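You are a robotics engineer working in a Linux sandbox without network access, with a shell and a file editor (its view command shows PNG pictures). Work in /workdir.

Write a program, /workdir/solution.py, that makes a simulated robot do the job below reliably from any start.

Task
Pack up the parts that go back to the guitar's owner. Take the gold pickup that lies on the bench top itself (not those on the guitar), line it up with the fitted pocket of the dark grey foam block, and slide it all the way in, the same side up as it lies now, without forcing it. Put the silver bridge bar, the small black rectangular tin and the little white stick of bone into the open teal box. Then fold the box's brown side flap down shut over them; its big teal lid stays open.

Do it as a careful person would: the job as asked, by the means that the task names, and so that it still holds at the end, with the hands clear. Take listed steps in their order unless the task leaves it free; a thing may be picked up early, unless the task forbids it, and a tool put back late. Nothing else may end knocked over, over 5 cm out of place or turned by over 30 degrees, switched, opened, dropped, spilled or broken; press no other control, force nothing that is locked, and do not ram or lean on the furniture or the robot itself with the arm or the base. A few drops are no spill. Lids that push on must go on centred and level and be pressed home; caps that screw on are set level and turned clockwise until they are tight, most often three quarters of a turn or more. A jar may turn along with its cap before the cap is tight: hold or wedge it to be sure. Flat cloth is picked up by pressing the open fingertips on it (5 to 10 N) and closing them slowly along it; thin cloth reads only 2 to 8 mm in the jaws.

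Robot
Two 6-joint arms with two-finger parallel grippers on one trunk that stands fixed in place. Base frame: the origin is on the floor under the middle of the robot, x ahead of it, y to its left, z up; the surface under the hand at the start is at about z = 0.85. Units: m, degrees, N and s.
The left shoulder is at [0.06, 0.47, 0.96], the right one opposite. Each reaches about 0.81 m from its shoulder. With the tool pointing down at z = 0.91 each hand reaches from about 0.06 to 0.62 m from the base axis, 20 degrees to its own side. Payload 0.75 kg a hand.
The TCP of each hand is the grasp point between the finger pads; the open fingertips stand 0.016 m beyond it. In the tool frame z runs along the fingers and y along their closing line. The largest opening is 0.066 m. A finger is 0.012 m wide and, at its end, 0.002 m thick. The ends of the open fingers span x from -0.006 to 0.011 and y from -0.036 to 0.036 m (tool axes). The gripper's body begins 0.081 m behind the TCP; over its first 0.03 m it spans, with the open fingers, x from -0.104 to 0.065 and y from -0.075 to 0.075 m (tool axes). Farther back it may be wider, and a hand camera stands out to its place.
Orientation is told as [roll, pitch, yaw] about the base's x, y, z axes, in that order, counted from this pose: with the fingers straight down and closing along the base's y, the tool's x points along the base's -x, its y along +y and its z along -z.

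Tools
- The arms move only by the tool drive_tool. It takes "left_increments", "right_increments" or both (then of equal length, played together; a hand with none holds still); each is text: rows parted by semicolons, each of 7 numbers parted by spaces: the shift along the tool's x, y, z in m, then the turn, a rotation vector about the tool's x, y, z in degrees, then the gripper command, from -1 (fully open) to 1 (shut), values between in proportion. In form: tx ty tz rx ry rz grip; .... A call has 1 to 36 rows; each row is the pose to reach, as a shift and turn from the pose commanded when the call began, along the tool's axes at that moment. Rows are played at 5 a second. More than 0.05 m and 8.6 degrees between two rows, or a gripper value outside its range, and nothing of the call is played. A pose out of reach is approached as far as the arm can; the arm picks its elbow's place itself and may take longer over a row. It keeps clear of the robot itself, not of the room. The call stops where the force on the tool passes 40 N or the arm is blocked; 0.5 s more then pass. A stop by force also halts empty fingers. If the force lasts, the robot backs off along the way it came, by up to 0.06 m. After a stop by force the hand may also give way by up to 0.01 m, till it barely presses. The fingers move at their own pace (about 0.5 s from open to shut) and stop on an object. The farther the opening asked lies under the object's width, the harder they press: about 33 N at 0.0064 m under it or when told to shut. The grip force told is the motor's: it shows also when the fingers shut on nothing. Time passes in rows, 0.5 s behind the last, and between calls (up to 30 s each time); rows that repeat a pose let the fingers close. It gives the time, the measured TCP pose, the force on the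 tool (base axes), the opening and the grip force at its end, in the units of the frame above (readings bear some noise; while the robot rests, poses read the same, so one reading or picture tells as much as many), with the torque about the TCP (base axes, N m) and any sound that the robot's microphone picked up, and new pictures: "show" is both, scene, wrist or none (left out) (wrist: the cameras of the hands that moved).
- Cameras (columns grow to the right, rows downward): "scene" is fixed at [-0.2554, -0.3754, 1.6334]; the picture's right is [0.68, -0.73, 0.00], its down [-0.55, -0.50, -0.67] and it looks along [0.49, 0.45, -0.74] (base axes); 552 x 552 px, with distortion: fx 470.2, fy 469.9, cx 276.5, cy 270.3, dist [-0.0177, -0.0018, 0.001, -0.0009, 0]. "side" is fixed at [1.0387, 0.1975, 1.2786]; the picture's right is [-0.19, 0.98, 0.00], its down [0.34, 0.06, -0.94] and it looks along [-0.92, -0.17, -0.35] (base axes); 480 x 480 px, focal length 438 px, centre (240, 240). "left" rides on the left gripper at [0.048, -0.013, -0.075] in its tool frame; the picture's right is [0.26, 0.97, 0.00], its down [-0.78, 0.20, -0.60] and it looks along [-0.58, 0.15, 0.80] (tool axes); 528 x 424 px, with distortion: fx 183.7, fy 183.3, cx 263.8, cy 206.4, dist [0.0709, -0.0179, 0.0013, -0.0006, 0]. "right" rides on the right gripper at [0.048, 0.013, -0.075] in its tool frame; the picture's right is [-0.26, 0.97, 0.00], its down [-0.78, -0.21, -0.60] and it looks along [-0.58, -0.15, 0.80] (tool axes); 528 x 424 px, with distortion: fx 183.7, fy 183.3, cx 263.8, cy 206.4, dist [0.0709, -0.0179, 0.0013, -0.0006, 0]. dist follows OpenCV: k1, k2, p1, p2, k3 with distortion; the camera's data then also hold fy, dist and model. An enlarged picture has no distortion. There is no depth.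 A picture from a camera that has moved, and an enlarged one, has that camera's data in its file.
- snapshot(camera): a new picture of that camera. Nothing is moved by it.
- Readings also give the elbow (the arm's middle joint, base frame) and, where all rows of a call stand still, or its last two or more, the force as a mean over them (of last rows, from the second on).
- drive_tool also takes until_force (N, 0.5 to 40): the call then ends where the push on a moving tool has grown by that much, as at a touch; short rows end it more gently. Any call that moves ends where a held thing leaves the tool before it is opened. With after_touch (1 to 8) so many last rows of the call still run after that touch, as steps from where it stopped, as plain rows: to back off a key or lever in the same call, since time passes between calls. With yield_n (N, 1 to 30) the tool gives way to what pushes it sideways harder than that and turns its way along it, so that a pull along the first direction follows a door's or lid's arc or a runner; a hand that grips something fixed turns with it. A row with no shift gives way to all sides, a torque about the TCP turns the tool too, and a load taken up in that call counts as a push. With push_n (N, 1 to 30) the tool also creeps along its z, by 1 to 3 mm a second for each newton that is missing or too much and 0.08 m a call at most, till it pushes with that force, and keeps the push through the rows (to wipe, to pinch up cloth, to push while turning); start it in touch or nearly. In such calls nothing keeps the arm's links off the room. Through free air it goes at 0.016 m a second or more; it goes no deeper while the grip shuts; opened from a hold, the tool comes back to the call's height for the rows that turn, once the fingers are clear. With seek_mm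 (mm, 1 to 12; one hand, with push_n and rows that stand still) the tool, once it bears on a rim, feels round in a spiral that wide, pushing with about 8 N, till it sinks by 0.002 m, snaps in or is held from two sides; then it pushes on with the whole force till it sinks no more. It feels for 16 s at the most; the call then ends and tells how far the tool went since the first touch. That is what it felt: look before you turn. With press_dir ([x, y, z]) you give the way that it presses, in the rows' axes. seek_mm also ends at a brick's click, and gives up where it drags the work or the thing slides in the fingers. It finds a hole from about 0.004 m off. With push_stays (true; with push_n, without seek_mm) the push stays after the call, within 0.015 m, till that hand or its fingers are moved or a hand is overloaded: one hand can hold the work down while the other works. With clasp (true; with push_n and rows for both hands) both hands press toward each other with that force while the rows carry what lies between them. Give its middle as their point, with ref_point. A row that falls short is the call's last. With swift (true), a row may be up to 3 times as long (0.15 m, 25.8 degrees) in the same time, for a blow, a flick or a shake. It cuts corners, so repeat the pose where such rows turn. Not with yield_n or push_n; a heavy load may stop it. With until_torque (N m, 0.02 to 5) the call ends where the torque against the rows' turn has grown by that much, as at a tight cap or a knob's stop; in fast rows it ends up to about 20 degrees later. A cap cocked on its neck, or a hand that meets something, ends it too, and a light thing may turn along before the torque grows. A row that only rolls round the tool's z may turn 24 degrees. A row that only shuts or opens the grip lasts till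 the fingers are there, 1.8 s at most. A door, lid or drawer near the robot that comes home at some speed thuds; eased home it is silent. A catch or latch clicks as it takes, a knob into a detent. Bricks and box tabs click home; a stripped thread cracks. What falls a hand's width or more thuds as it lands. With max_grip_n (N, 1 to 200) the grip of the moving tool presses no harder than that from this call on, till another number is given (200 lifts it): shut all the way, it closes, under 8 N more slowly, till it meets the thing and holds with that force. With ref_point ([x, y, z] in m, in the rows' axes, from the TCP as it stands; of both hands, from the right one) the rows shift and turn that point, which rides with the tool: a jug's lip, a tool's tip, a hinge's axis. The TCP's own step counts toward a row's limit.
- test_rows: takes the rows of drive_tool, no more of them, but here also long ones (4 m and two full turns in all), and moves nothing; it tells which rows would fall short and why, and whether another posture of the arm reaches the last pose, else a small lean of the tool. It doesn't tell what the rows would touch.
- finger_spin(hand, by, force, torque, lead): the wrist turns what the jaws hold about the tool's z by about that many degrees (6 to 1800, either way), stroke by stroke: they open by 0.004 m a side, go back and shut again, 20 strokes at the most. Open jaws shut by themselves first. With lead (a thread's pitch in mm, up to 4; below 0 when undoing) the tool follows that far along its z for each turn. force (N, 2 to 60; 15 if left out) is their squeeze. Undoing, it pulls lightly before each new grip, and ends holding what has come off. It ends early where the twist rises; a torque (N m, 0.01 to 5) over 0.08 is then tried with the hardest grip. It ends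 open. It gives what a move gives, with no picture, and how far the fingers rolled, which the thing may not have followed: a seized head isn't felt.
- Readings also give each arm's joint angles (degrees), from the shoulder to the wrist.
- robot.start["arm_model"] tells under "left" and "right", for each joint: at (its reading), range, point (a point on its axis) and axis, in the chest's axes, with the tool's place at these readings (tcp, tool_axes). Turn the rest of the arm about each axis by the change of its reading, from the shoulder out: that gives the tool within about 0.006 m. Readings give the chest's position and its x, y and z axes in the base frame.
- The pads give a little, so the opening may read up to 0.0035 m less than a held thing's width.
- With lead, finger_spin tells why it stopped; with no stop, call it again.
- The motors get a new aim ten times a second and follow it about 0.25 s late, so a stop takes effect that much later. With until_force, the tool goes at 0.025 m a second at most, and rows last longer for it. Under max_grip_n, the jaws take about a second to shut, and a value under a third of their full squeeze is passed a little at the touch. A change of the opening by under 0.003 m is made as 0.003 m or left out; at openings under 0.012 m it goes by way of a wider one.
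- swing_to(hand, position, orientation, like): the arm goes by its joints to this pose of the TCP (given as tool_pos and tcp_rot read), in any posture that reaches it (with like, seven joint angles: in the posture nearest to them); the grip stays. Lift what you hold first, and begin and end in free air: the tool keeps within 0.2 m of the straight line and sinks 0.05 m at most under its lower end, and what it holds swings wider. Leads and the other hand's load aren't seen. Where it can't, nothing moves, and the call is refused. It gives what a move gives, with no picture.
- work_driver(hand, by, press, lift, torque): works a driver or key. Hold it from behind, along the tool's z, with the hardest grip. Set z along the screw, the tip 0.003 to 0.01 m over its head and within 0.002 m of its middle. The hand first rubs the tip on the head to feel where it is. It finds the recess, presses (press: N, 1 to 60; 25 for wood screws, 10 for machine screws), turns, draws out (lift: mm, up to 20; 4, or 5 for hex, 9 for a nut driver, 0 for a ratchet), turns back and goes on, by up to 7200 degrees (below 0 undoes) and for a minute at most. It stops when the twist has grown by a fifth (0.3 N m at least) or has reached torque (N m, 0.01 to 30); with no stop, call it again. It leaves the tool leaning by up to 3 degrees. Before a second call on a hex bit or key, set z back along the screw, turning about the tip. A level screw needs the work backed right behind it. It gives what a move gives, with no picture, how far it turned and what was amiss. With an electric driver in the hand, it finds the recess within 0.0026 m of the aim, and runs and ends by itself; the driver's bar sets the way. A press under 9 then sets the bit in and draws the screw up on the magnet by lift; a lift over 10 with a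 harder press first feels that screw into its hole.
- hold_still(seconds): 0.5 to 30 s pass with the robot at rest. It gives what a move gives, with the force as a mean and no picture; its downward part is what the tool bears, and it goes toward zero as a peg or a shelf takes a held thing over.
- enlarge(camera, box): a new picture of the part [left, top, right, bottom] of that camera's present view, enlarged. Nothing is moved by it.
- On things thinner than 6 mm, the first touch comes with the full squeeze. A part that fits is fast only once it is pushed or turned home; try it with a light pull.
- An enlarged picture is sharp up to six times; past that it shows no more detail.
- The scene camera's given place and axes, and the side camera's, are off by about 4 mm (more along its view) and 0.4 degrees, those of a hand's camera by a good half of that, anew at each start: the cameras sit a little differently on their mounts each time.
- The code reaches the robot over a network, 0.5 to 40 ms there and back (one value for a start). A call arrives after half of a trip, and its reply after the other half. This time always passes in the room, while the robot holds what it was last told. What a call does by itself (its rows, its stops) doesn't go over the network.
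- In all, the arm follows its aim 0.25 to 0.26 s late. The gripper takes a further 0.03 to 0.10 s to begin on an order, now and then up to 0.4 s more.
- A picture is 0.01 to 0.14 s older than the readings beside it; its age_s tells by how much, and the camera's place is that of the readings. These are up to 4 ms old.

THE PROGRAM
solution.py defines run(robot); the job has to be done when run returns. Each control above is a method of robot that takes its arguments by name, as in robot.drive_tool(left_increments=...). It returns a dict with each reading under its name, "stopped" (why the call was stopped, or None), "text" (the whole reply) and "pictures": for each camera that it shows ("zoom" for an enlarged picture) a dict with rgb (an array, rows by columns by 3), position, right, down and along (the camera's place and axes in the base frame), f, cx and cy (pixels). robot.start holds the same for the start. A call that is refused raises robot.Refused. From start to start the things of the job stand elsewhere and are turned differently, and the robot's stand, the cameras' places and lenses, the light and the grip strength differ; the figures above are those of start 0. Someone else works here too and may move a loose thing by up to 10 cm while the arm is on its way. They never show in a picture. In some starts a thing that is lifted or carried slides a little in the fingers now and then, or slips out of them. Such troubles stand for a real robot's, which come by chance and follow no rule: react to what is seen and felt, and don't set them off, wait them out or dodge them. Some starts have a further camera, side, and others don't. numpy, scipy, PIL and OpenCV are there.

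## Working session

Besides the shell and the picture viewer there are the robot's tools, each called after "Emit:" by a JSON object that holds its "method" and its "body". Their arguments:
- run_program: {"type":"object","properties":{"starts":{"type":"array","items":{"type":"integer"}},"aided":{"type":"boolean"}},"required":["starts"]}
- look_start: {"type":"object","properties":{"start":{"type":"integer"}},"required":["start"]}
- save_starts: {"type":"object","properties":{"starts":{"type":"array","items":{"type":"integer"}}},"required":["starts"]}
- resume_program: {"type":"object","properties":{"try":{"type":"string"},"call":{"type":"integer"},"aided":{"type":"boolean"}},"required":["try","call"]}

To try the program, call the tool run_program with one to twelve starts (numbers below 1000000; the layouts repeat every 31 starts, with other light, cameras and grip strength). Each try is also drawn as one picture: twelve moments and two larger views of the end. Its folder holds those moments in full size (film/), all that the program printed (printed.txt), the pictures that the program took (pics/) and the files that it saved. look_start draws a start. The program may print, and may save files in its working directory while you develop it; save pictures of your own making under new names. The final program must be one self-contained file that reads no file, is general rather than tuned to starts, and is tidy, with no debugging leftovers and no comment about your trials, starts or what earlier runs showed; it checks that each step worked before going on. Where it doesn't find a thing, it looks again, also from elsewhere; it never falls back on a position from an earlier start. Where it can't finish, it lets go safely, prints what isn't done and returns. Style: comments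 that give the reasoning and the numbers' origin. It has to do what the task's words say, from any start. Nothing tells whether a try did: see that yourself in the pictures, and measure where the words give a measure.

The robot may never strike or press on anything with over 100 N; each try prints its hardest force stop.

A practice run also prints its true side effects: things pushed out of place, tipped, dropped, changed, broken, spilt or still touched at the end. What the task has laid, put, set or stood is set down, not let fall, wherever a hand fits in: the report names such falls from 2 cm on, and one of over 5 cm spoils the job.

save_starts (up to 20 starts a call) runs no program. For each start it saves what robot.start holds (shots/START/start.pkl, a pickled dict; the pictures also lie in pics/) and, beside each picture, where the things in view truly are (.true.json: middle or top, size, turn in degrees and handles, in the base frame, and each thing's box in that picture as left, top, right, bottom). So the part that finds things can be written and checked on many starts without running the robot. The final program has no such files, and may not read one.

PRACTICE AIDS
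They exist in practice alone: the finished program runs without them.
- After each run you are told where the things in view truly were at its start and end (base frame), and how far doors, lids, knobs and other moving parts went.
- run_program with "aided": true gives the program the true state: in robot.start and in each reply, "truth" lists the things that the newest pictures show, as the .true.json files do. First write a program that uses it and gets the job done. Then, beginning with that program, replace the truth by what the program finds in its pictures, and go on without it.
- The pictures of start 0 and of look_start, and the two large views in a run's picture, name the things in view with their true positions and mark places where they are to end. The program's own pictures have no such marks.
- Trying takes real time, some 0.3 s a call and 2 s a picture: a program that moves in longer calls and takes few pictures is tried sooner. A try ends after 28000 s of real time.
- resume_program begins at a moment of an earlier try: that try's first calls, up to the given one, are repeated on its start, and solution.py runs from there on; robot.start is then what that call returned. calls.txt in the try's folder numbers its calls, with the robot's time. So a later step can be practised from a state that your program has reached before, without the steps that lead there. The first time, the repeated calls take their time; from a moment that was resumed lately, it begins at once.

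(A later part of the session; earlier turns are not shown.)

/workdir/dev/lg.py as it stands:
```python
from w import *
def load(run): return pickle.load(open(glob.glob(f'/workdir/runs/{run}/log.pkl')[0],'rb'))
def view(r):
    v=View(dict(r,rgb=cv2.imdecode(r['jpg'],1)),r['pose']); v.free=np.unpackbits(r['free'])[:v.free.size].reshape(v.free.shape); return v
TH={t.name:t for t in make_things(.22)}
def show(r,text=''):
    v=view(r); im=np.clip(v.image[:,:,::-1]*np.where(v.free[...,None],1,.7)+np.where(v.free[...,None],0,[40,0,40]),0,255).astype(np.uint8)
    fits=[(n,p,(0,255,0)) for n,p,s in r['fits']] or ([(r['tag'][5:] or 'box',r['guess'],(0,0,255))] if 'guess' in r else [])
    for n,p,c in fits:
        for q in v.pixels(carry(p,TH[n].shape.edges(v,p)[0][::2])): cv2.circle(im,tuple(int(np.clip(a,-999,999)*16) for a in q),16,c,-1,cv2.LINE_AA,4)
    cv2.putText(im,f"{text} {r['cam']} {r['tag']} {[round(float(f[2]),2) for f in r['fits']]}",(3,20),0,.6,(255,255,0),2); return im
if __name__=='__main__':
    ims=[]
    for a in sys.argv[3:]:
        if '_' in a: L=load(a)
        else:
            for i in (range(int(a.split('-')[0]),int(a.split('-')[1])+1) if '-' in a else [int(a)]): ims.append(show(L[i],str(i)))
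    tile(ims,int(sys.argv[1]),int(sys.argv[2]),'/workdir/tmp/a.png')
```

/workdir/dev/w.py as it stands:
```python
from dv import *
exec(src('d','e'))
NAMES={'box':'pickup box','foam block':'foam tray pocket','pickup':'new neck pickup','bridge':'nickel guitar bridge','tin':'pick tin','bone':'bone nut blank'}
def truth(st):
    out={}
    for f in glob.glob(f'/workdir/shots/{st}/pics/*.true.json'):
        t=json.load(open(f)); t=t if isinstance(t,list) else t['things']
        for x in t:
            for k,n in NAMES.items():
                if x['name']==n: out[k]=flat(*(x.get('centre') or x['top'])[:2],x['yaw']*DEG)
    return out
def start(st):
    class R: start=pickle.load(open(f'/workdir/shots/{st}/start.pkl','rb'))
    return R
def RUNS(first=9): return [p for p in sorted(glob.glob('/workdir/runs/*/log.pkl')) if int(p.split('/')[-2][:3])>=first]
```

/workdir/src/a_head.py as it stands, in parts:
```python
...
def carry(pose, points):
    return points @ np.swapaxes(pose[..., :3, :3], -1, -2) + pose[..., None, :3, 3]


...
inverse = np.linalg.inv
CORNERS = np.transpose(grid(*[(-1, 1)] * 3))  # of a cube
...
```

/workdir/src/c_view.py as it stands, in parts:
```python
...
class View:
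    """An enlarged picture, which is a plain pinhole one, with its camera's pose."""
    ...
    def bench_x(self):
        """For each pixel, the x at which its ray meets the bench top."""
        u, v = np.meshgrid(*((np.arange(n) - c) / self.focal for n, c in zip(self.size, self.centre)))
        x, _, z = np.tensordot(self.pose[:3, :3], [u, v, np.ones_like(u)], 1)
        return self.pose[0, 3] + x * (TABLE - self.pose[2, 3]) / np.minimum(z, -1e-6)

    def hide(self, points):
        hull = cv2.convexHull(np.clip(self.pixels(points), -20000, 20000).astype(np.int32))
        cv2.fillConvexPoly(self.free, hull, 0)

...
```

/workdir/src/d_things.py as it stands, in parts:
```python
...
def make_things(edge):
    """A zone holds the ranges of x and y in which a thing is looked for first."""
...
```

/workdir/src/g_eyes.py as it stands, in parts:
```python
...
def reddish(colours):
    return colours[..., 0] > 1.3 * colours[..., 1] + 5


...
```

```bash
cd /workdir && for s in 71 75; do echo "######## $s"; grep -v '^ *$' runs/017_start$s/printed.txt | cut -c1-170 | awk '/== prepare/{p++} p>=3' | head -120; done
```

```text
######## 71
== prepare ['bridge'] t 94.9 cpu 18
  [28] t105 r spot box 0.85 d[-20.    5.3   2.2] err [-18.2   3.1   2.2] yaw -1.2
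  calib [ 0.4  0.3  0.1 -3.7 -0.6 -1.6  0.   0. ] worst 0.5
  [29] t108 r spot box 0.70 d[-0.2  0.6 -0.9] err [ 7.7 -6.6 -0.9] yaw -0.5
  calib [ 0.3  0.6 -0.6 -3.5 -0.1 -1.6  0.2  0. ] worst 1.2
  [30] t114 r spot box 0.93 d[-2.3  0.   0.9] err [ 4.9 -5.5  0.9] yaw -0.6
  calib [ 0.3  0.1  0.3 -3.6 -0.5 -0.7 -0.1  0. ] worst 1.8
  [31] t116 r spot box 0.86 d[ 0.4 -0.5 -0.1] err [ 6.8 -8.  -0.1] yaw -1.8
  calib [ 0.4  0.1  0.4 -3.7 -0.6 -0.2 -0.1 -0.1] worst 1.9
  [32] t119 r spot bridge 0.87 d[ 4.  -1.7  0.3] err [ 3.7 -7.7  0.3] yaw -1.3
  calib [ 0.3  0.1  0.4 -3.7 -0.6 -0.2 -0.1 -0.1] worst 0.1
  [33] t123 r spot bridge 0.63 d[ 0.   0.5 -0.1] err [ 4.  -7.5 -0.1] yaw -1.0
  calib [ 0.3  0.   0.4 -3.7 -0.7 -0.3 -0.1 -0.1] worst 0.5
  [34] t133 r spot bridge 0.97 d[-1.6  0.8  0. ] err [ 2.7 -6.9  0. ] yaw -1.1
  calib [ 0.3 -0.   0.5 -3.7 -0.6 -0.3  0.2 -0.1] worst 0.7
== prepare ['tin'] t 133.4 cpu 23
  [35] t139 r spot tin 1.00 d[ 7.  -1.9 -2.5] err [ 3.8 -9.2 -2.5] yaw -0.9
  calib [ 0.3 -0.   0.5 -3.7 -0.6 -0.3  0.2 -0.1] worst 0.3
  [36] t142 r spot tin 1.00 d[ 0.2  0.5 -0.5] err [ 3.7 -8.6 -0.5] yaw -1.7
  calib [ 0.3 -0.   0.5 -3.7 -0.6 -0.2  0.2 -0.2] worst 1.2
  [37] t147 r spot tin 1.00 d[-0.6  0.2 -1.5] err [ 3.1 -8.9 -1.5] yaw -0.7
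  calib [ 0.3  0.   0.4 -3.6 -0.6 -0.2  0.1 -0.2] worst 1.7
== prepare ['bone'] t 146.8 cpu 25
  [38] t150 r spot bone 0.94 d[ 4.7 -1.7 -0.7] err [ 2.9 -8.4 -0.7] yaw -1.5
  calib [ 0.3  0.   0.4 -3.6 -0.6 -0.2  0.1 -0.2] worst 0.0
  [39] t154 r spot bone 0.82 d[-0.   0.8 -1.7] err [ 2.7 -7.7 -1.7] yaw -1.4
  calib [ 0.3  0.   0.4 -3.7 -0.6 -0.2  0.1 -0.2] worst 0.2
  [40] t158 r spot bone 0.96 d[-0.9  0.6 -0.7] err [ 2.  -8.  -0.7] yaw -1.2
  calib [ 0.3  0.   0.4 -3.7 -0.6 -0.2 -0.  -0.2] worst 1.1
== pack ['bridge'] t 158.4 cpu 26
  [41] t162 r spot bridge 0.70 d[-0.3  0.   0.6] err [ 3.1 -8.1  0.6] yaw -1.6
  [42] t167 r spot bridge 0.66 d[-0.2  0.9 -0.5] err [ 2.9 -7.2 -0.5] yaw -1.4
  [43] t169 r spot bridge 0.86 d[-0.1  0.1 -0.6] err [ 2.8 -7.1 -0.6] yaw -1.3
  touch miss [-0.3  0.8 -1.7] F [-11.6, -14.9, 14.4]
  grip 10.7
   STOPPED stopped in row 6 (right hand): the held thing left the tool; the commanded pose is now the measured one
Trouble: the right arm was stopped (stopped in row 6 (right hand): the held thing left the tool; the commanded pose is now the measured one).
  grip 0.0
   truth moved bridge [  2. -21.] yaw 2 [0.85, 0.864] 0
  [44] t182 r spot bridge 0.86 d[-1.7 -2.7 -0.8] err [ 3.  -7.4 -0.8] yaw -1.5
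  [45] t185 r spot bridge 0.90 d[ 0.1 -0.1 -0.8] err [ 3.1 -7.6 -0.8] yaw -1.5
  [46] t187 r spot bridge 0.88 d[ 0.2  0.4 -0.4] err [ 3.3 -7.2 -0.4] yaw -1.4
  touch miss [-0.3 -0.6 -0.4] F [3.8, -0.3, 10.2]
  grip 12.4
   truth moved bridge [ -9. 187.] yaw 274 [0.911, 0.941] 20
  [47] t206 r spot box 0.78 d[-1.1  1.7  1. ] err [ 5.5 -5.5  1. ] yaw -2.0
  touch miss [-1.5  0.5 -1.1] F [0.4, -0.3, 8.3]
  [48] t216 r spot bridge 0.93 d[ 2.5  0.6 -1.6] err [ 7.7 -7.6  1.4] yaw -2.1
== pack ['tin'] t 216.2 cpu 32
  [49] t224 r spot tin 1.00 d[ 0.4 -0.1 -4. ] err [ 4.1 -8.9 -4. ] yaw -1.2
  [50] t226 r spot tin 1.00 d[-0.3  0.2 -0.6] err [ 3.7 -8.7 -0.6] yaw -0.8
   truth moved tin [-25.  96.] yaw 1 [0.85, 0.859] 0
  [51] t228 r spot tin NONE
Trouble: the tin is not where it was.
  [52] t232 r spot tin NONE
  [53] t234 r spot tin NONE
  [54] sweep right tin err [ 6.1 -9.7  0. ] yaw -2.0
  [55] t240 r spot tin 1.00 d[-0.   1.4 -2.7] err [ 6.1 -8.2 -2.7] yaw -2.0
Trouble: the right hand has no room to take the tin.
  [56] t241 r spot tin 1.00 d[ 0.3  0.1 -3.6] err [ 6.4 -8.2 -3.6] yaw -1.9
Trouble: the right hand has no room to take the tin.
  [57] t243 r spot tin 1.00 d[-0.  -0.  -3.6] err [ 6.3 -8.2 -3.6] yaw -2.0
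Trouble: the right hand has no room to take the tin.
  [58] t244 r spot tin 1.00 d[-0.1 -0.1 -3.5] err [ 6.3 -8.3 -3.5] yaw -2.0
Trouble: the right hand has no room to take the tin.
  [59] t245 r spot tin 1.00 d[-0.1 -0.3 -3.6] err [ 6.2 -8.6 -3.6] yaw -2.0
Trouble: the right hand has no room to take the tin.
  [60] t246 r spot tin 1.00 d[-0.   0.1 -3.5] err [ 6.2 -8.5 -3.5] yaw -2.0
Trouble: the right hand has no room to take the tin.
  [61] t248 r spot tin 1.00 d[ 0.  -0.1 -3.5] err [ 6.2 -8.6 -3.5] yaw -2.0
Trouble: the right hand has no room to take the tin.
  [62] t249 r spot tin 1.00 d[ 0.   0.  -3.5] err [ 6.2 -8.6 -3.5] yaw -2.0
Trouble: the right hand has no room to take the tin.
  [63] t250 r spot tin 1.00 d[ 0.   0.  -3.5] err [ 6.3 -8.6 -3.5] yaw -1.9
Trouble: the right hand has no room to take the tin.
== FAILED
== pack ['bone'] t 251.5 cpu 39
  [64] t255 r spot bone 1.00 d[-0.  -0.3 -2.5] err [ 2.6 -8.7 -2.5] yaw -1.3
  [65] t260 r spot bone 0.93 d[-0.1  1.  -0.1] err [ 2.4 -7.7 -0.1] yaw -1.5
  [66] t262 r spot bone 0.97 d[ 0.3  0.2 -0.1] err [ 2.7 -7.5 -0.1] yaw -1.5
  touch miss [ 0.3 -0.9 -0.3] F [2.7, 0.3, 5.0]
  grip 4.0
   truth moved bone [-149.  210.] yaw -39 [0.916, 0.925] 1
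  [67] t285 r spot box 0.87 d[ 1.5 -0.4  0. ] err [ 7.  -5.9  0. ] yaw -2.0
  touch miss [-0.8 -1.3 -3.1] F [-3.0, -5.2, 9.0]
   truth moved bone [ 3. -2.] yaw 0 [0.853, 0.861] 0
  [68] t294 r spot bone 0.98 d[-0.9 -0.8  0.1] err [ 6.  -6.2  3.1] yaw -2.0
== pack ['bridge'] t 294.3 cpu 43
  [69] t294 r spot bridge 0.99 d[-1.1  0.3  2.1] err [ 6.6 -7.3  5.1] yaw -1.5
== pack ['tin'] t 294.3 cpu 43
  [70] t300 r spot tin 1.00 d[-0.5 -0.1 -2.6] err [ 5.8 -8.6 -2.6] yaw -2.0
Trouble: the right hand has no room to take the tin.
  [71] t302 r spot tin 1.00 d[ 0.3  0.1 -3.4] err [ 6.1 -8.5 -3.4] yaw -1.9
Trouble: the right hand has no room to take the tin.
== FAILED
== pack ['bone'] t 303.1 cpu 44
  [72] t306 r spot bone 0.96 d[ 0.8 -0.7 -0.5] err [ 6.8 -7.   2.5] yaw -1.9
== park [] t 305.5 cpu 44
UNDONE ['the tin is not seen in the box', 'the flap is not shut'] {'pu': ([0.854, 0.884], 0), 'box flap': 126.1, 'box lid': 118.2, 'pick tin lid': -0.0} t 315.2
######## 75
== prepare ['bridge'] t 100.4 cpu 22
  [28] t112 r spot box 0.79 d[ 21.  -24.9  -0.1] err [ 22.8 -22.8  -0.1] yaw 0.6
  calib [-0.3 -0.1 -0.2  5.6 -1.3  0.  -0.  -0. ] worst 0.6
  [29] t115 r spot box 0.80 d[ 1.2 -0.8 -1.5] err [-1.1 11.6 -1.5] yaw 1.5
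  calib [-0.3 -0.3 -0.3  5.7 -0.7 -1.2  0.1  0.3] worst 1.9
  [30] t120 r spot box 0.91 d[-1.  -1.5  0.2] err [-5.4  8.6  0.2] yaw 2.9
  calib [-0.3 -0.4 -0.1  5.7 -1.   0.5 -0.   0.1] worst 2.6
  [31] t122 r spot box 0.92 d[ 0.3 -0.6  0.2] err [-3.6  9.5  0.2] yaw 1.1
  calib [-0.3 -0.5 -0.1  5.7 -1.1  1.3 -0.   0.3] worst 2.7
  [32] t126 r spot bridge 0.97 d[-6.  16.8  2.1] err [-1.5 14.7  2.1] yaw 0.8
  calib [-0.3 -0.5 -0.1  5.7 -1.1  1.3 -0.   0.3] worst 0.1
  [33] t130 r spot bridge 0.96 d[0.1 0.6 1.7] err [-1.2 15.8  1.7] yaw 0.7
  calib [-0.3 -0.4 -0.1  5.8 -1.1  1.4  0.2  0.3] worst 0.8
  [34] t135 r spot bridge 0.98 d[-0.7 -1.4  0.7] err [-2.1 14.4  0.7] yaw 0.7
  calib [-0.3 -0.5  0.1  5.7 -1.1  1.2  0.4  0.3] worst 1.3
== prepare ['tin'] t 134.7 cpu 24
  [35] t138 r spot tin 1.00 d[-0.7 16.7 -2.4] err [ 4.3 14.  -2.4] yaw 0.4
  calib [-0.2 -0.5  0.1  5.7 -1.1  1.2  0.4  0.3] worst 0.3
   truth moved tin [-21. -16.] yaw -1 [0.85, 0.859] 0
  [36] t141 r spot tin 1.00 d[-15.2  -9.2   0.1] err [ 9.5 21.   0.1] yaw 1.5
  calib [-0.2 -0.4  0.1  5.6 -0.4 -1.2  0.   1.9] worst 13.3
  calib [-0.3 -0.5  0.1  5.7 -1.1  1.2  0.4  0.3] worst 0.2
   truth moved tin [-35. -26.] yaw -1 [0.85, 0.859] 0
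  [37] t147 r spot tin 1.00 d[-42.7 -34.9  -0.5] err [ 1.8 12.  -0.5] yaw 0.3
  calib [-0.  -0.7  2.   3.7 -3.   3.4  1.6 -0.3] worst 28.7
  calib [-0.2 -0.5  0.1  5.7 -1.1  1.2  0.4  0.3] worst 0.3
  [38] t150 r spot tin 0.98 d[ 1.6 -0.4  3.1] err [ 3.5 12.7  3.1] yaw 0.1
  calib [-0.2 -0.5  0.2  5.5 -1.2  0.8  0.1 -0.7] worst 0.9
  [39] t151 r spot tin 0.95 d[0.2 0.2 1.1] err [ 2.6 12.1  1.1] yaw 0.9
  calib [-0.2 -0.5  0.3  5.5 -1.2  0.8  0.1 -0.6] worst 0.8
== prepare ['bone'] t 151.2 cpu 27
  [40] t154 r spot bone 0.94 d[-3.8 16.4  0.5] err [-0.  14.4  0.5] yaw 1.4
  calib [-0.2 -0.5  0.3  5.5 -1.2  0.8  0.1 -0.6] worst 0.0
  [41] t157 r spot bone 0.91 d[-0.6  1.9 -1.7] err [-0.5 16.3 -1.7] yaw 1.0
  calib [-0.2 -0.5  0.2  5.5 -1.2  0.8  0.2 -0.6] worst 0.8
  [42] t164 r spot bone 0.98 d[-0.8 -1.1 -0.4] err [-0.8 13.7 -0.4] yaw 1.1
  calib [-0.2 -0.5  0.4  5.5 -1.2  0.8  0.3 -0.6] worst 0.8
== pack ['bridge'] t 163.6 cpu 28
  [43] t168 r spot bridge 0.95 d[-0.9 -0.9  0.1] err [-3.  13.3  0.1] yaw 1.4
  [44] t174 r spot bridge 1.00 d[-0.5  0.8  0.3] err [-3.5 14.2  0.3] yaw 1.3
  [45] t176 r spot bridge 0.93 d[-0.4 -0.6  0.4] err [-3.9 13.6  0.4] yaw 1.3
  touch miss [-1.2  0.9 -1. ] F [4.3, 2.2, 6.4]
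  grip 10.9
   STOPPED stopped in row 6 (right hand): the held thing left the tool; the commanded pose is now the measured one
Trouble: the right arm was stopped (stopped in row 6 (right hand): the held thing left the tool; the commanded pose is now the measured one).
  grip 0.0
   truth moved bridge [94. -1.] yaw -8 [0.85, 0.862] 90
  [46] t191 r spot bridge NONE
  [47] t196 r spot bridge NONE
  [48] sweep right bridge err [-8.1  8.8  0. ] yaw 1.4
  [49] t206 r spot bridge 0.92 tipped d[6.  7.2 0.9] err [-2.1 16.   0.9] yaw 1.4
  [50] t213 r spot bridge 0.92 tipped d[-1.4  1.   0.8] err [-3.5 17.   0.8] yaw 1.2
  [51] t215 r spot bridge 0.87 tipped d[-0.5 -0.5 -1.7] err [-4.  16.5 -1.7] yaw 1.1
  touch miss [ 0.7 -0.  -0.5] F [4.2, 1.7, 5.8]
  grip 12.9
   STOPPED stopped in row 6 (right hand): the held thing left the tool; the commanded pose is now the measured one
Trouble: the right arm was stopped (stopped in row 6 (right hand): the held thing left the tool; the commanded pose is now the measured one).
  grip 0.0
   truth moved bridge [8. 5.] yaw 3 [0.85, 0.862] 90
  [52] t232 r spot bridge 0.80 tipped d[ 1.4 15.  -0.3] err [-10.5  24.8  -0.3] yaw 1.3
  [53] t235 r spot bridge 0.95 tipped d[ 6.9 -8.2  0.5] err [-3.6 16.6  0.5] yaw 1.2
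  [54] t238 r spot bridge 0.91 tipped d[-0.4 -0.1 -1.5] err [-4.  16.5 -1.5] yaw 1.2
  touch miss [-0.1  0.6 -0.9] F [5.9, 1.9, 5.3]
  grip 12.9
   STOPPED stopped in row 16 (right hand): the force on the tool passed its limit at 40 N (the readings are from after the stop); the commanded pose is now the measured o
Trouble: the right arm was stopped (stopped in row 16 (right hand): the force on the tool passed its limit at 40 N (the readings are from after the stop); the commanded p
  grip 12.9
   truth moved bridge [-196.   96.] yaw -209 [0.927, 0.944] 73
  [55] t256 r spot box 0.84 d[-0.2 -0.6 -1.2] err [-4.4 10.  -1.2] yaw 1.6
  touch miss [ 0.1 -0.1 -0.4] F [2.4, 3.2, 6.2]
  [56] t265 r spot bridge 0.75 tipped d[ 0.7 -0.  -1.1] err [-5.5  9.7  1.9] yaw 1.0
== pack ['tin'] t 264.8 cpu 46
  [57] t277 r spot tin 1.00 d[ 1.3 -0.2 -2.2] err [ 3.8 11.6 -2.2] yaw 0.9
  [58] t279 r spot tin 1.00 d[-0.7 -0.1 -1.6] err [ 3.1 11.5 -1.6] yaw 0.9
  [59] t281 r spot tin 0.96 d[ 0.   0.  -0.9] err [ 3.1 11.6 -0.9] yaw 0.6
  touch miss [-0.1 -0.4 -0.2] F [-2.6, 0.0, 9.1]
  grip 29.5
   truth moved tin [-91. 299.] yaw -167 [0.924, 0.94] 14
  [60] t300 r spot box 0.86 d[-0.3 -0.6 -1.4] err [-4.7  9.4 -1.4] yaw 1.3
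  touch miss [0.  0.  0.6] F [-0.6, -1.2, 4.3]
  [61] t309 r spot tin 0.94 d[ 1.8  4.3 -3.2] err [-5.3 11.  -0.2] yaw 0.6
== pack ['bone'] t 308.8 cpu 52
  [62] t319 r spot bone 0.98 d[-0.7 -0.5  0.5] err [-1.3 13.8  0.5] yaw 1.1
  [63] t322 r spot bone 0.85 d[0.1 0.1 0.6] err [-1.2 14.   0.6] yaw 1.0
  [64] t325 r spot bone NONE
Trouble: the bone is not where it was.
  [65] t328 r spot bone 1.00 d[-0.4  0.2  0.2] err [-1.7 14.2  0.2] yaw 1.0
  [66] t330 r spot bone 0.98 d[ 0.3 -0.   0.3] err [-1.4 14.2  0.3] yaw 1.1
  [67] t333 r spot bone NONE
Trouble: the bone is not where it was.
  [68] t336 r spot bone 0.96 d[ 0.  -0.2  0.7] err [-1.4 14.   0.7] yaw 1.0
  [69] t338 r spot bone 1.00 d[-0.2  0.   0.3] err [-1.6 14.   0.3] yaw 1.0
  [70] t341 r spot bone NONE
Trouble: the bone is not where it was.
  [71] t344 r spot bone 0.72 d[0.1 0.  0.5] err [-1.4 14.   0.5] yaw 1.0
  [72] t346 r spot bone 0.82 d[-0.   0.2  0.7] err [-1.4 14.2  0.7] yaw 1.1
  [73] t348 r spot bone NONE
Trouble: the bone is not where it was.
  [74] t351 r spot bone 1.00 d[-0.2 -0.   0.1] err [-1.6 14.1  0.1] yaw 1.0
  [75] t354 r spot bone 0.70 d[0.3 0.4 0.7] err [-1.4 14.5  0.7] yaw 1.0
  [76] t356 r spot bone NONE
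Trouble: the bone is not where it was.
  [77] t359 r spot bone 0.98 d[-0.  -0.5  0.2] err [-1.4 14.   0.2] yaw 1.0
  [78] t362 r spot bone 0.70 d[-0.1  0.1  0.8] err [-1.5 14.1  0.8] yaw 1.0
  [79] t364 r spot bone NONE
Trouble: the bone is not where it was.
  [80] t367 r spot bone 0.71 d[0.1 0.1 0.6] err [-1.4 14.2  0.6] yaw 1.0
  [81] t370 r spot bone 0.96 d[-0.  -0.   0.5] err [-1.5 14.2  0.5] yaw 1.0
  [82] t373 r spot bone NONE
Trouble: the bone is not where it was.
  [83] t376 r spot bone 0.98 d[ 0.3 -0.1  0.1] err [-1.2 14.   0.1] yaw 1.0
  [84] t378 r spot bone 0.72 d[0.  0.3 0.9] err [-1.2 14.4  0.9] yaw 1.0
  [85] t381 r spot bone NONE
Trouble: the bone is not where it was.
  [86] t384 r spot bone 0.98 d[-0.3 -0.2  0.5] err [-1.5 14.2  0.5] yaw 1.0
  [87] t386 r spot bone 0.87 d[ 1.8 -1.2  1.2] err [ 0.4 12.9  1.2] yaw 1.1
  [88] t389 r spot bone NONE
Trouble: the bone is not where it was.
  [89] t392 r spot bone 0.99 d[-1.6  1.2  0.1] err [-1.3 14.1  0.1] yaw 1.0
  [90] t394 r spot bone 0.99 d[-0.2  0.2  0.4] err [-1.5 14.3  0.4] yaw 1.1
```

```bash
cd /workdir && rm -f tmp/a.png; python3 dev/lg.py 3 480 017_start75 62 63 64 65 66 67
```

```text
(no output)
```

View /workdir/tmp/a.png

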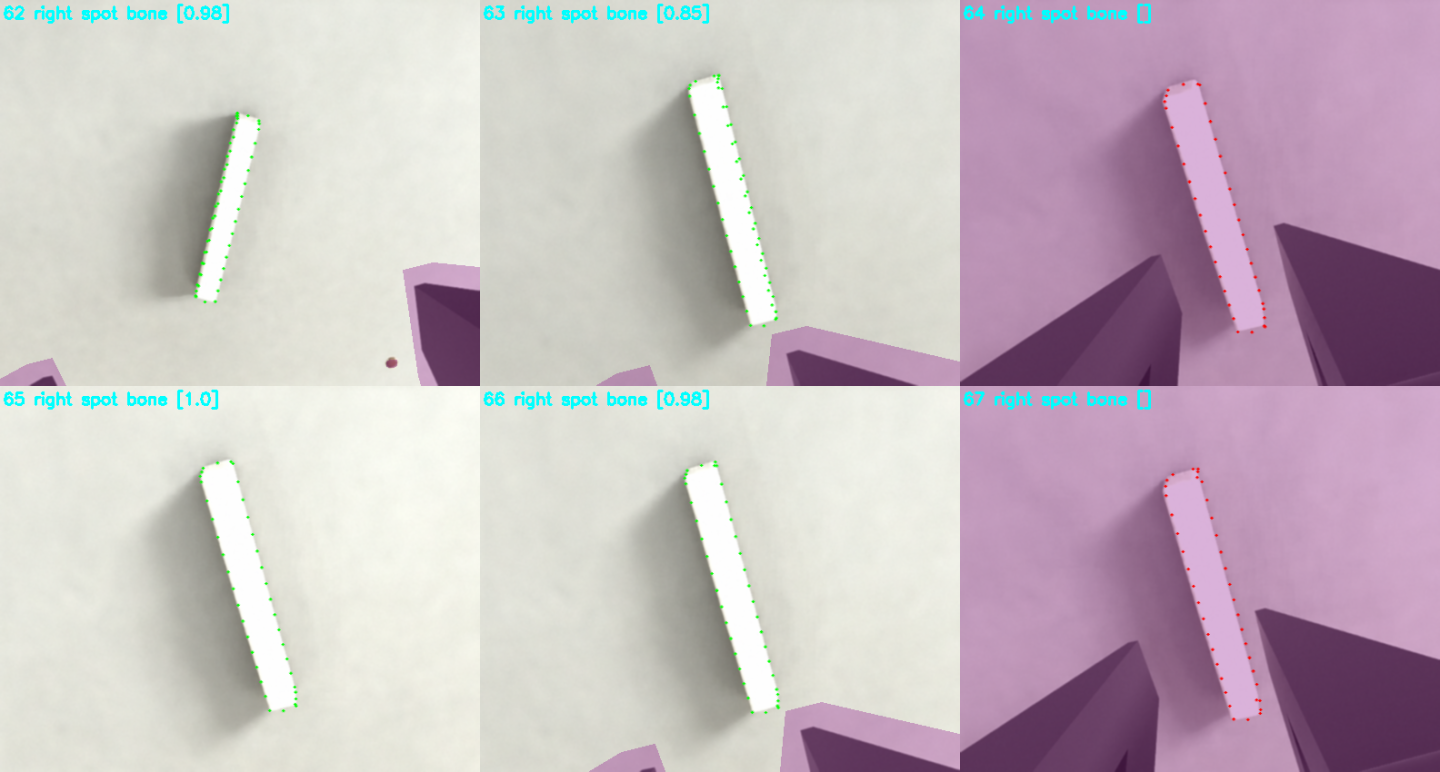

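```bash
cd /workdir && cat dev/w.py | head -60; cat > dev/m1.py <<'E'
from w import *
import pickle
L=pickle.load(open('/workdir/runs/017_start75/log.pkl','rb')); r=L[64]
img=cv2.imdecode(r['jpg'],1); v=View(dict(rgb=img,f=r['f'],cx=r['cx'],cy=r['cy']),r['pose'])
th=make_things(L[0]['edge'])
for t in th:
    if t.name in r['truth']:
        for k,(fr,h) in enumerate(t.solids):
            v.free[:]=1; P=carry(r['truth'][t.name]@fr,CORNERS*(h+.0025)); v.hide(P)
            print(t.name,k,v.free.mean().round(2),carry(inverse(v.pose),P)[:,2].min().round(3),carry(inverse(v.pose),P)[:,2].max().round(3))
v.free[:]=1; t=th[-1]
grey=v.image.mean(-1); print(reddish(v.image).mean(), ((v.bench_x()>t.zone[0,1])&(grey<.5*np.percentile(grey,90))).mean())
E
python3 dev/m1.py
```

```text
from dv import *
exec(src('d','e'))
NAMES={'box':'pickup box','foam block':'foam tray pocket','pickup':'new neck pickup','bridge':'nickel guitar bridge','tin':'pick tin','bone':'bone nut blank'}
def truth(st):
    out={}
    for f in glob.glob(f'/workdir/shots/{st}/pics/*.true.json'):
        t=json.load(open(f)); t=t if isinstance(t,list) else t['things']
        for x in t:
            for k,n in NAMES.items():
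                if x['name']==n: out[k]=flat(*(x.get('centre') or x['top'])[:2],x['yaw']*DEG)
    return out
def start(st):
    class R: start=pickle.load(open(f'/workdir/shots/{st}/start.pkl','rb'))
    return R
def RUNS(first=9): return [p for p in sorted(glob.glob('/workdir/runs/*/log.pkl')) if int(p.split('/')[-2][:3])>=first]
box 0 1.0 -0.04 0.053
box 1 1.0 -0.108 -0.015
box 2 1.0 -0.108 0.016
box 3 1.0 -0.071 0.053
box 4 0.0 -0.103 0.008
box 5 0.0 -0.117 -0.055
box 6 1.0 -0.098 0.006
foam block 0 1.0 -0.119 -0.009
pickup 0 1.0 -0.109 -0.023
bridge 0 1.0 -0.037 0.029
tin 0 1.0 -0.02 0.025
bone 0 0.9 0.11 0.15Traceback (most recent call last):
  File "/workdir/dev/m1.py", line 12, in <module>
    grey=v.image.mean(-1); print(reddish(v.image).mean(), ((v.bench_x()>t.zone[0,1])&(grey<.5*np.percentile(grey,90))).mean())
                                 ^^^^^^^
NameError: name 'reddish' is not defined
```

```bash
cd /workdir && grep -v '^ *$' runs/017_start70/printed.txt | cut -c1-190 | head -75
```

```text
== wake [] t 0 cpu 1
  fingers right [-0.4 -1.7 -1.5] 0.99
  fingers left [-1.9 -1.8 -2. ] 0.7
== survey [] t 10.3 cpu 1
  [2] sweep scene box err [-4.9  0.3  0. ] yaw 0.4
  [3] sweep scene foam block err [3.4 0.2 0. ] yaw 0.1
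  [4] sweep scene pickup err [1.  0.6 0. ] yaw 0.0
  [5] sweep scene bridge err [2.8 3.4 0. ] yaw 0.4
  [6] sweep scene tin err [1.3 3.2 0. ] yaw -0.4
  [7] sweep scene bone err [2.2 3.4 0. ] yaw -0.5
== prepare ['box'] t 10.3 cpu 16
  [8] t29 l spot foam block 0.93 d[15.7  5.  -4.9] err [19.1  5.2 -4.9] yaw 0.5
  calib [ 0.3 -0.4 -0.5 -3.2  1.5 -0.   0.  -0. ] worst 0.5
  [9] t33 l spot foam block 0.92 d[-2.1  1.9 -0.3] err [-3.5 -4.3 -0.3] yaw 0.3
  calib [ 0.2 -0.  -0.6 -2.8  2.2  1.2 -0.2  0.1] worst 1.9
  [10] t38 l spot foam block 0.88 d[-2.4 -4.9 -4.2] err [-5.8 -5.9 -4.2] yaw -1.1
  calib [ 0.3  0.5 -1.3 -2.7  2.1  2.1 -0.5  0.1] worst 2.9
  [11] t41 l spot foam block 0.93 d[ 1.7 -4.  -0.4] err [ 1.9 -8.4 -0.4] yaw -1.6
  calib [ 0.3  0.1 -0.8 -3.   1.7  1.1 -0.9 -0.2] worst 3.2
  [12] t44 l spot box 0.89 d[  3.  -10.2  -0.9] err [-2.  -9.9 -0.9] yaw 0.0
  calib [ 0.2  0.1 -0.7 -3.1  1.6  0.5 -0.9 -0.3] worst 1.7
  [13] t47 l spot box 0.92 d[-1.6  1.6 -0. ] err [-5.3 -9.6 -0. ] yaw -0.0
  calib [ 0.2  0.3 -1.  -3.   1.9  1.  -1.  -0.5] worst 2.4
== prepare ['pickup'] t 47.0 cpu 18
  [14] t52 l spot pickup 0.84 d[-0.6 -3.3 -3.4] err [ 0.4 -2.7 -3.4] yaw -1.1
  calib [ 0.2  0.3 -1.  -3.   1.9  1.  -1.  -0.5] worst 0.4
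  [15] t54 l spot pickup 0.88 d[-1.7  1.1 -2.6] err [-1.9 -1.5 -2.6] yaw -1.0
  calib [ 0.2  0.3 -1.  -3.   2.   0.9 -1.   0.1] worst 1.4
  [16] t59 l spot pickup 0.82 d[ 0.1 -4.  -2.7] err [-1.5 -5.9 -2.7] yaw -1.1
  calib [ 0.1  0.4 -1.1 -2.9  1.9  0.8 -1.1 -0.1] worst 2.2
== seat_pickup [] t 59.4 cpu 19
  [17] t59 l spot pickup 0.88 d[-0.6 -3.5 -5.5] err [-0.8 -6.4 -5.5] yaw -1.0
  [18] t63 l spot pickup 0.85 d[ 1.6 -1.4 -5. ] err [ 0.7 -7.8 -5. ] yaw -1.0
  [19] t65 l spot pickup 0.89 d[-0.3 -1.1 -5.8] err [ 0.5 -8.9 -5.8] yaw -1.1
  touch miss [-0.2  1.2  0.3] F [-0.1, -1.1, 6.7]
  grip 36.4
  [20] load 0.80 hold [ -0.5   2.6 -11.9] [  0.2  -0.1 180. ] in foam [-56.2 121.3  30.7] [ 0.5 -0.2 92. ] ([0.886, 0.916], 0)
   truth moved pickup [  43. -128.] yaw -91 [0.902, 0.946] 12
  [21] t76 l spot foam block 0.70 d[-4.  -6.2 -0.5] err [ -5.5 -12.1  -0.5] yaw -0.6
  [22] load 0.91 hold [ -0.5   2.8 -11.9] [  -0.4   -0.1 -179.9] in foam [ 5.3  9.  53.8] [ 9.9 -5.8  0.7] ([0.902, 0.946], 12)
   truth moved pickup [-5. -6.] yaw -1 [0.885, 0.929] 11
  [23] t82 l spot foam block 0.92 d[-0.1  1.3 -4.4] err [ -5.5 -10.8  -4.4] yaw -0.6
  [24] load 0.88 hold [ -0.5   2.8 -12. ] [  -0.3   -0.2 -179.9] in foam [ 1.4  0.9 37.1] [10.1 -5.6  0. ] ([0.885, 0.929], 11)
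  contact move miss [ 0.6 -0.6  1. ] F [9.2, -11.0, -3.6]
  touch miss [ 0.1  0.5 -1.1] F [0.4, -1.6, 6.8]
  [25] load 0.84 hold [ -0.3   3.  -12.1] [  -0.8    0.2 -179.9] in foam [-2.2 -2.6 18.6] [-0.6  0.2 -0.5] ([0.875, 0.904], 0)
   truth moved pickup [1. 5.] yaw 0 [0.854, 0.9] 35
  [26] t98 l spot foam block 0.80 d[ 5.3  4.8 -3.1] err [-0.2 -6.  -3.1] yaw -0.3
  [27] seated False 0.72 h 16.3 ([0.854, 0.9], 35)
Trouble: the pickup has not slid all the way in.
  [28] t100 l spot foam block 0.82 d[ 0.2 -0.  -2.8] err [ 0.  -6.  -2.8] yaw -0.3
  [29] seated False 0.72 h 17.1 ([0.854, 0.9], 35)
  [30] t100 l spot pickup 0.68 d[9.6 6.5 8.6] err [ 1.2 -9.2 12.6] yaw -0.4
Trouble: the left hand has no room to take the pickup.
  [31] sweep scene foam block err [3.  0.2 0. ] yaw 0.1
  [32] t110 l spot foam block 0.79 d[-7.1 -4.7 -5.1] err [-4.2 -4.4 -5.1] yaw -0.2
  [33] seated False 0.16 h 5.8 ([0.854, 0.9], 35)
  [34] t110 l spot pickup NONE
  [35] t115 l spot pickup 0.65 d[-0.6  0.7  0.5] err [ 0.6 -8.5 13. ] yaw -0.5
Trouble: the left hand has no room to take the pickup.
  [36] sweep scene foam block err [3.  0.2 0. ] yaw 0.1
  [37] t126 l spot foam block 0.89 d[-8.2 -6.9 -4.5] err [-5.2 -6.7 -4.5] yaw -0.9
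  [38] seated False 0.20 h 4.1 ([0.854, 0.9], 35)
  [39] t126 l spot pickup 0.61 d[-6.   2.8  9.5] err [-5.5 -5.7 22.5] yaw 10.4
Trouble: the left hand has no room to take the pickup.
  [40] sweep left foam block err [-5.1 -5.9  0. ] yaw -1.0
  [41] sweep scene foam block err [3.3 0.1 0. ] yaw 0.1
  [42] sweep left foam block err [-3.1 -6.2  0. ] yaw -0.7
  [43] sweep left foam block err [ -6.4 -47.5   0. ] yaw -0.4
  [44] t150 l spot foam block 0.92 d[ 5.9 40.3 -2.1] err [-0.5 -7.2 -2.1] yaw -0.4
  [45] seated False 0.77 h 11.3 ([0.854, 0.9], 35)
  [46] t150 l spot pickup 0.79 d[  5.5  -6.2 -13.7] err [  0.  -11.9   8.8] yaw -0.6
Trouble: the left hand has no room to take the pickup.
  [47] t155 l spot foam block 0.82 d[ 0.7  2.4 -2.1] err [ 0.2 -4.9 -2.1] yaw -0.2
  [48] seated False 0.73 h 19.7 ([0.854, 0.9], 35)
```

```bash
cd /workdir && cat > dev/z1.py <<'E'
import re,glob,numpy as np
def nums(s): return [float(x) for x in re.findall(r'-?\d+\.?\d*',s)]
for p in sorted(glob.glob('/workdir/runs/01[2-9]*/printed.txt'))+sorted(glob.glob('/workdir/runs/02*/printed.txt')):
    L=open(p).read().split('\n'); zp=zf=None; out=''; first=True; prev=''
    for l in L:
        if 'fingers left' in l: out+=l[14:].ljust(24)
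        if ' l spot pickup' in l and 'err' in l: zp=nums(l.split('err')[1])[2]
        if ' l spot foam' in l and 'err' in l: zf=nums(l.split('err')[1])[2]
        if '] load' in l:
            a=nums(l.split('in foam')[1]); h=nums(l.split('hold')[1])
            if len(a)<9: continue
            if 'grip' in prev and first: out+=f' | pick seen {zp:5.1f} true {a[2]-(a[6]-.85)*1000:5.1f} t{a[8]:.0f} hold y {h[1]:4.1f} z {h[2]:5.1f}'; first=False
            if 'touch miss' in prev: out+=f' | foam seen {zf:5.1f} true {a[2]-(a[6]-.85)*1000:5.1f} t{a[8]:.0f} zb {(a[6]-.85)*1000:.0f} miss {nums(prev)[2]}'
        prev=l
    print(p.split('/')[-2].ljust(12),out)
E
python3 dev/z1.py; rm -f tmp/a.png; python3 dev/lg.py 3 528 017_start70 0 1 10 20 23 25
```

```text
012_start15   [ 1.3 -1.6  0.3] 1.0    | pick seen   0.6 true  -0.4 t0 hold y  0.1 z  -5.9 | foam seen   1.1 true   1.4 t1 zb 16 miss 0.3
012_start21   [-2.9 -1.5 -3.2] 1.0    | pick seen   0.9 true   0.3 t1 hold y -0.1 z  -6.4
012_start3    [ 0.4  2.7 -1.7] 1.0    | pick seen  -0.1 true  -0.8 t0 hold y -0.2 z  -7.3
012_start4    [-1.2 -0.8  0.2] 1.0    | pick seen   0.4 true  -0.5 t0 hold y  0.3 z  -4.8 | foam seen   1.1 true   0.6 t0 zb 17 miss -0.2
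013_start0    [-3.7  0.3  0.2] 0.98   | pick seen   0.4 true  -0.5 t0 hold y  0.3 z  -6.1
013_start1    [ 0.8 -0.7 -2.5] 1.0    | pick seen  -0.7 true  -1.3 t0 hold y  0.4 z  -6.0
013_start12   [ 1.4 -1.2 -1.1] 1.0    | pick seen   0.3 true   1.1 t0 hold y  0.0 z  -5.6
013_start14   [-0.9  1.7  0.5] 0.99  
013_start5    [-2.8 -0.2  1.8] 1.0   
013_start6    [-0.3  1.6  0.2] 1.0    | pick seen   0.2 true   0.9 t1 hold y -0.1 z  -6.4
014_start10   [ 2.6 -2.  -4.2] 1.0    | pick seen   1.5 true   0.8 t0 hold y  0.2 z  -4.1
014_start11   [ 0.3 -0.2 -2.5] 1.0    | pick seen   1.7 true   1.7 t0 hold y  0.0 z  -4.3
014_start16   [-4.1 -1.2  3.3] 1.0    | pick seen  -0.2 true  -0.9 t0 hold y  0.1 z  -5.6
014_start18   [-1.9 -0.4  1.5] 0.99   | pick seen   0.8 true   1.1 t0 hold y  0.2 z  -5.4
014_start20   [-1.  -1.2 -0.6] 1.0    | pick seen   1.9 true   1.4 t0 hold y  0.1 z  -3.8 | foam seen   0.8 true   1.3 t1 zb 14 miss 0.4
014_start23   [ 3.7  3.  -1.2] 1.0    | pick seen   0.9 true   0.8 t0 hold y  0.2 z  -5.7
014_start24   [-0.9 -0.9  0.9] 1.0    | pick seen   1.2 true   1.2 t1 hold y -0.3 z  -5.3 | foam seen   2.0 true   1.2 t1 zb 17 miss -1.0
014_start27   [-1.6 -0.2  0.7] 1.0    | pick seen   0.4 true   0.7 t0 hold y  0.0 z  -6.4
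014_start28   [ 2.3  0.4 -2.3] 1.0    | pick seen  -0.1 true  -0.4 t1 hold y  0.0 z  -5.7
014_start29   [-2.1 -2.3  1. ] 1.0    | pick seen   0.2 true   0.3 t0 hold y  0.2 z  -5.2
014_start30   [ 0.2  2.9 -0. ] 0.97   | pick seen  -2.0 true  -1.7 t0 hold y -0.2 z  -8.3
015_start20   [-1.  -1.2 -0.5] 1.0    | pick seen   2.2 true   1.9 t0 hold y  0.1 z  -3.3 | foam seen   0.8 true   1.4 t1 zb 16 miss 0.1
015_start27   [-1.6 -0.2  0.7] 1.0    | pick seen   0.6 true   0.8 t0 hold y  0.1 z  -4.9 | foam seen   1.1 true  -0.0 t1 zb 18 miss -0.8
016_start20  
017_start58   [ 0.4 -0.1 -3. ] 1.0    | pick seen   0.1 true   0.6 t0 hold y -0.0 z  -5.4
017_start64   [ 1.  -0.1 -3.8] 1.0    | pick seen   0.8 true   0.1 t0 hold y -0.1 z  -4.8
017_start69   [ 1.2  1.1 -4.5] 1.0    | pick seen   1.0 true   0.7 t1 hold y -0.0 z  -5.6 | foam seen   1.2 true   0.2 t1 zb 18 miss -0.7
017_start70   [-1.9 -1.8 -2. ] 0.7    | pick seen  -5.8 true  -5.3 t0 hold y  2.6 z -11.9 | foam seen  -4.4 true  -6.4 t0 zb 25 miss -1.1
017_start71   [ 3.6  0.4 -0.9] 1.0    | pick seen   2.1 true   2.0 t0 hold y  0.2 z  -3.9 | foam seen   2.1 true   2.3 t1 zb 16 miss -1.0
017_start75   [-2.4  0.1 -3.1] 1.0    | pick seen   0.1 true  -0.5 t1 hold y  0.2 z  -6.3
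017_start79   [-5.1  1.3  3.4] 0.97   | pick seen   1.2 true   1.0 t0 hold y -0.1 z  -4.9
017_start81   [-2.9  0.3 -0.4] 0.99   | pick seen   1.6 true   1.0 t1 hold y  0.2 z  -5.3
017_start84   [-0.4  2.4  0.2] 1.0   
017_start88   [-4.5  0.3  1.8] 0.99   | pick seen   1.0 true   0.1 t0 hold y  0.1 z  -5.7
```

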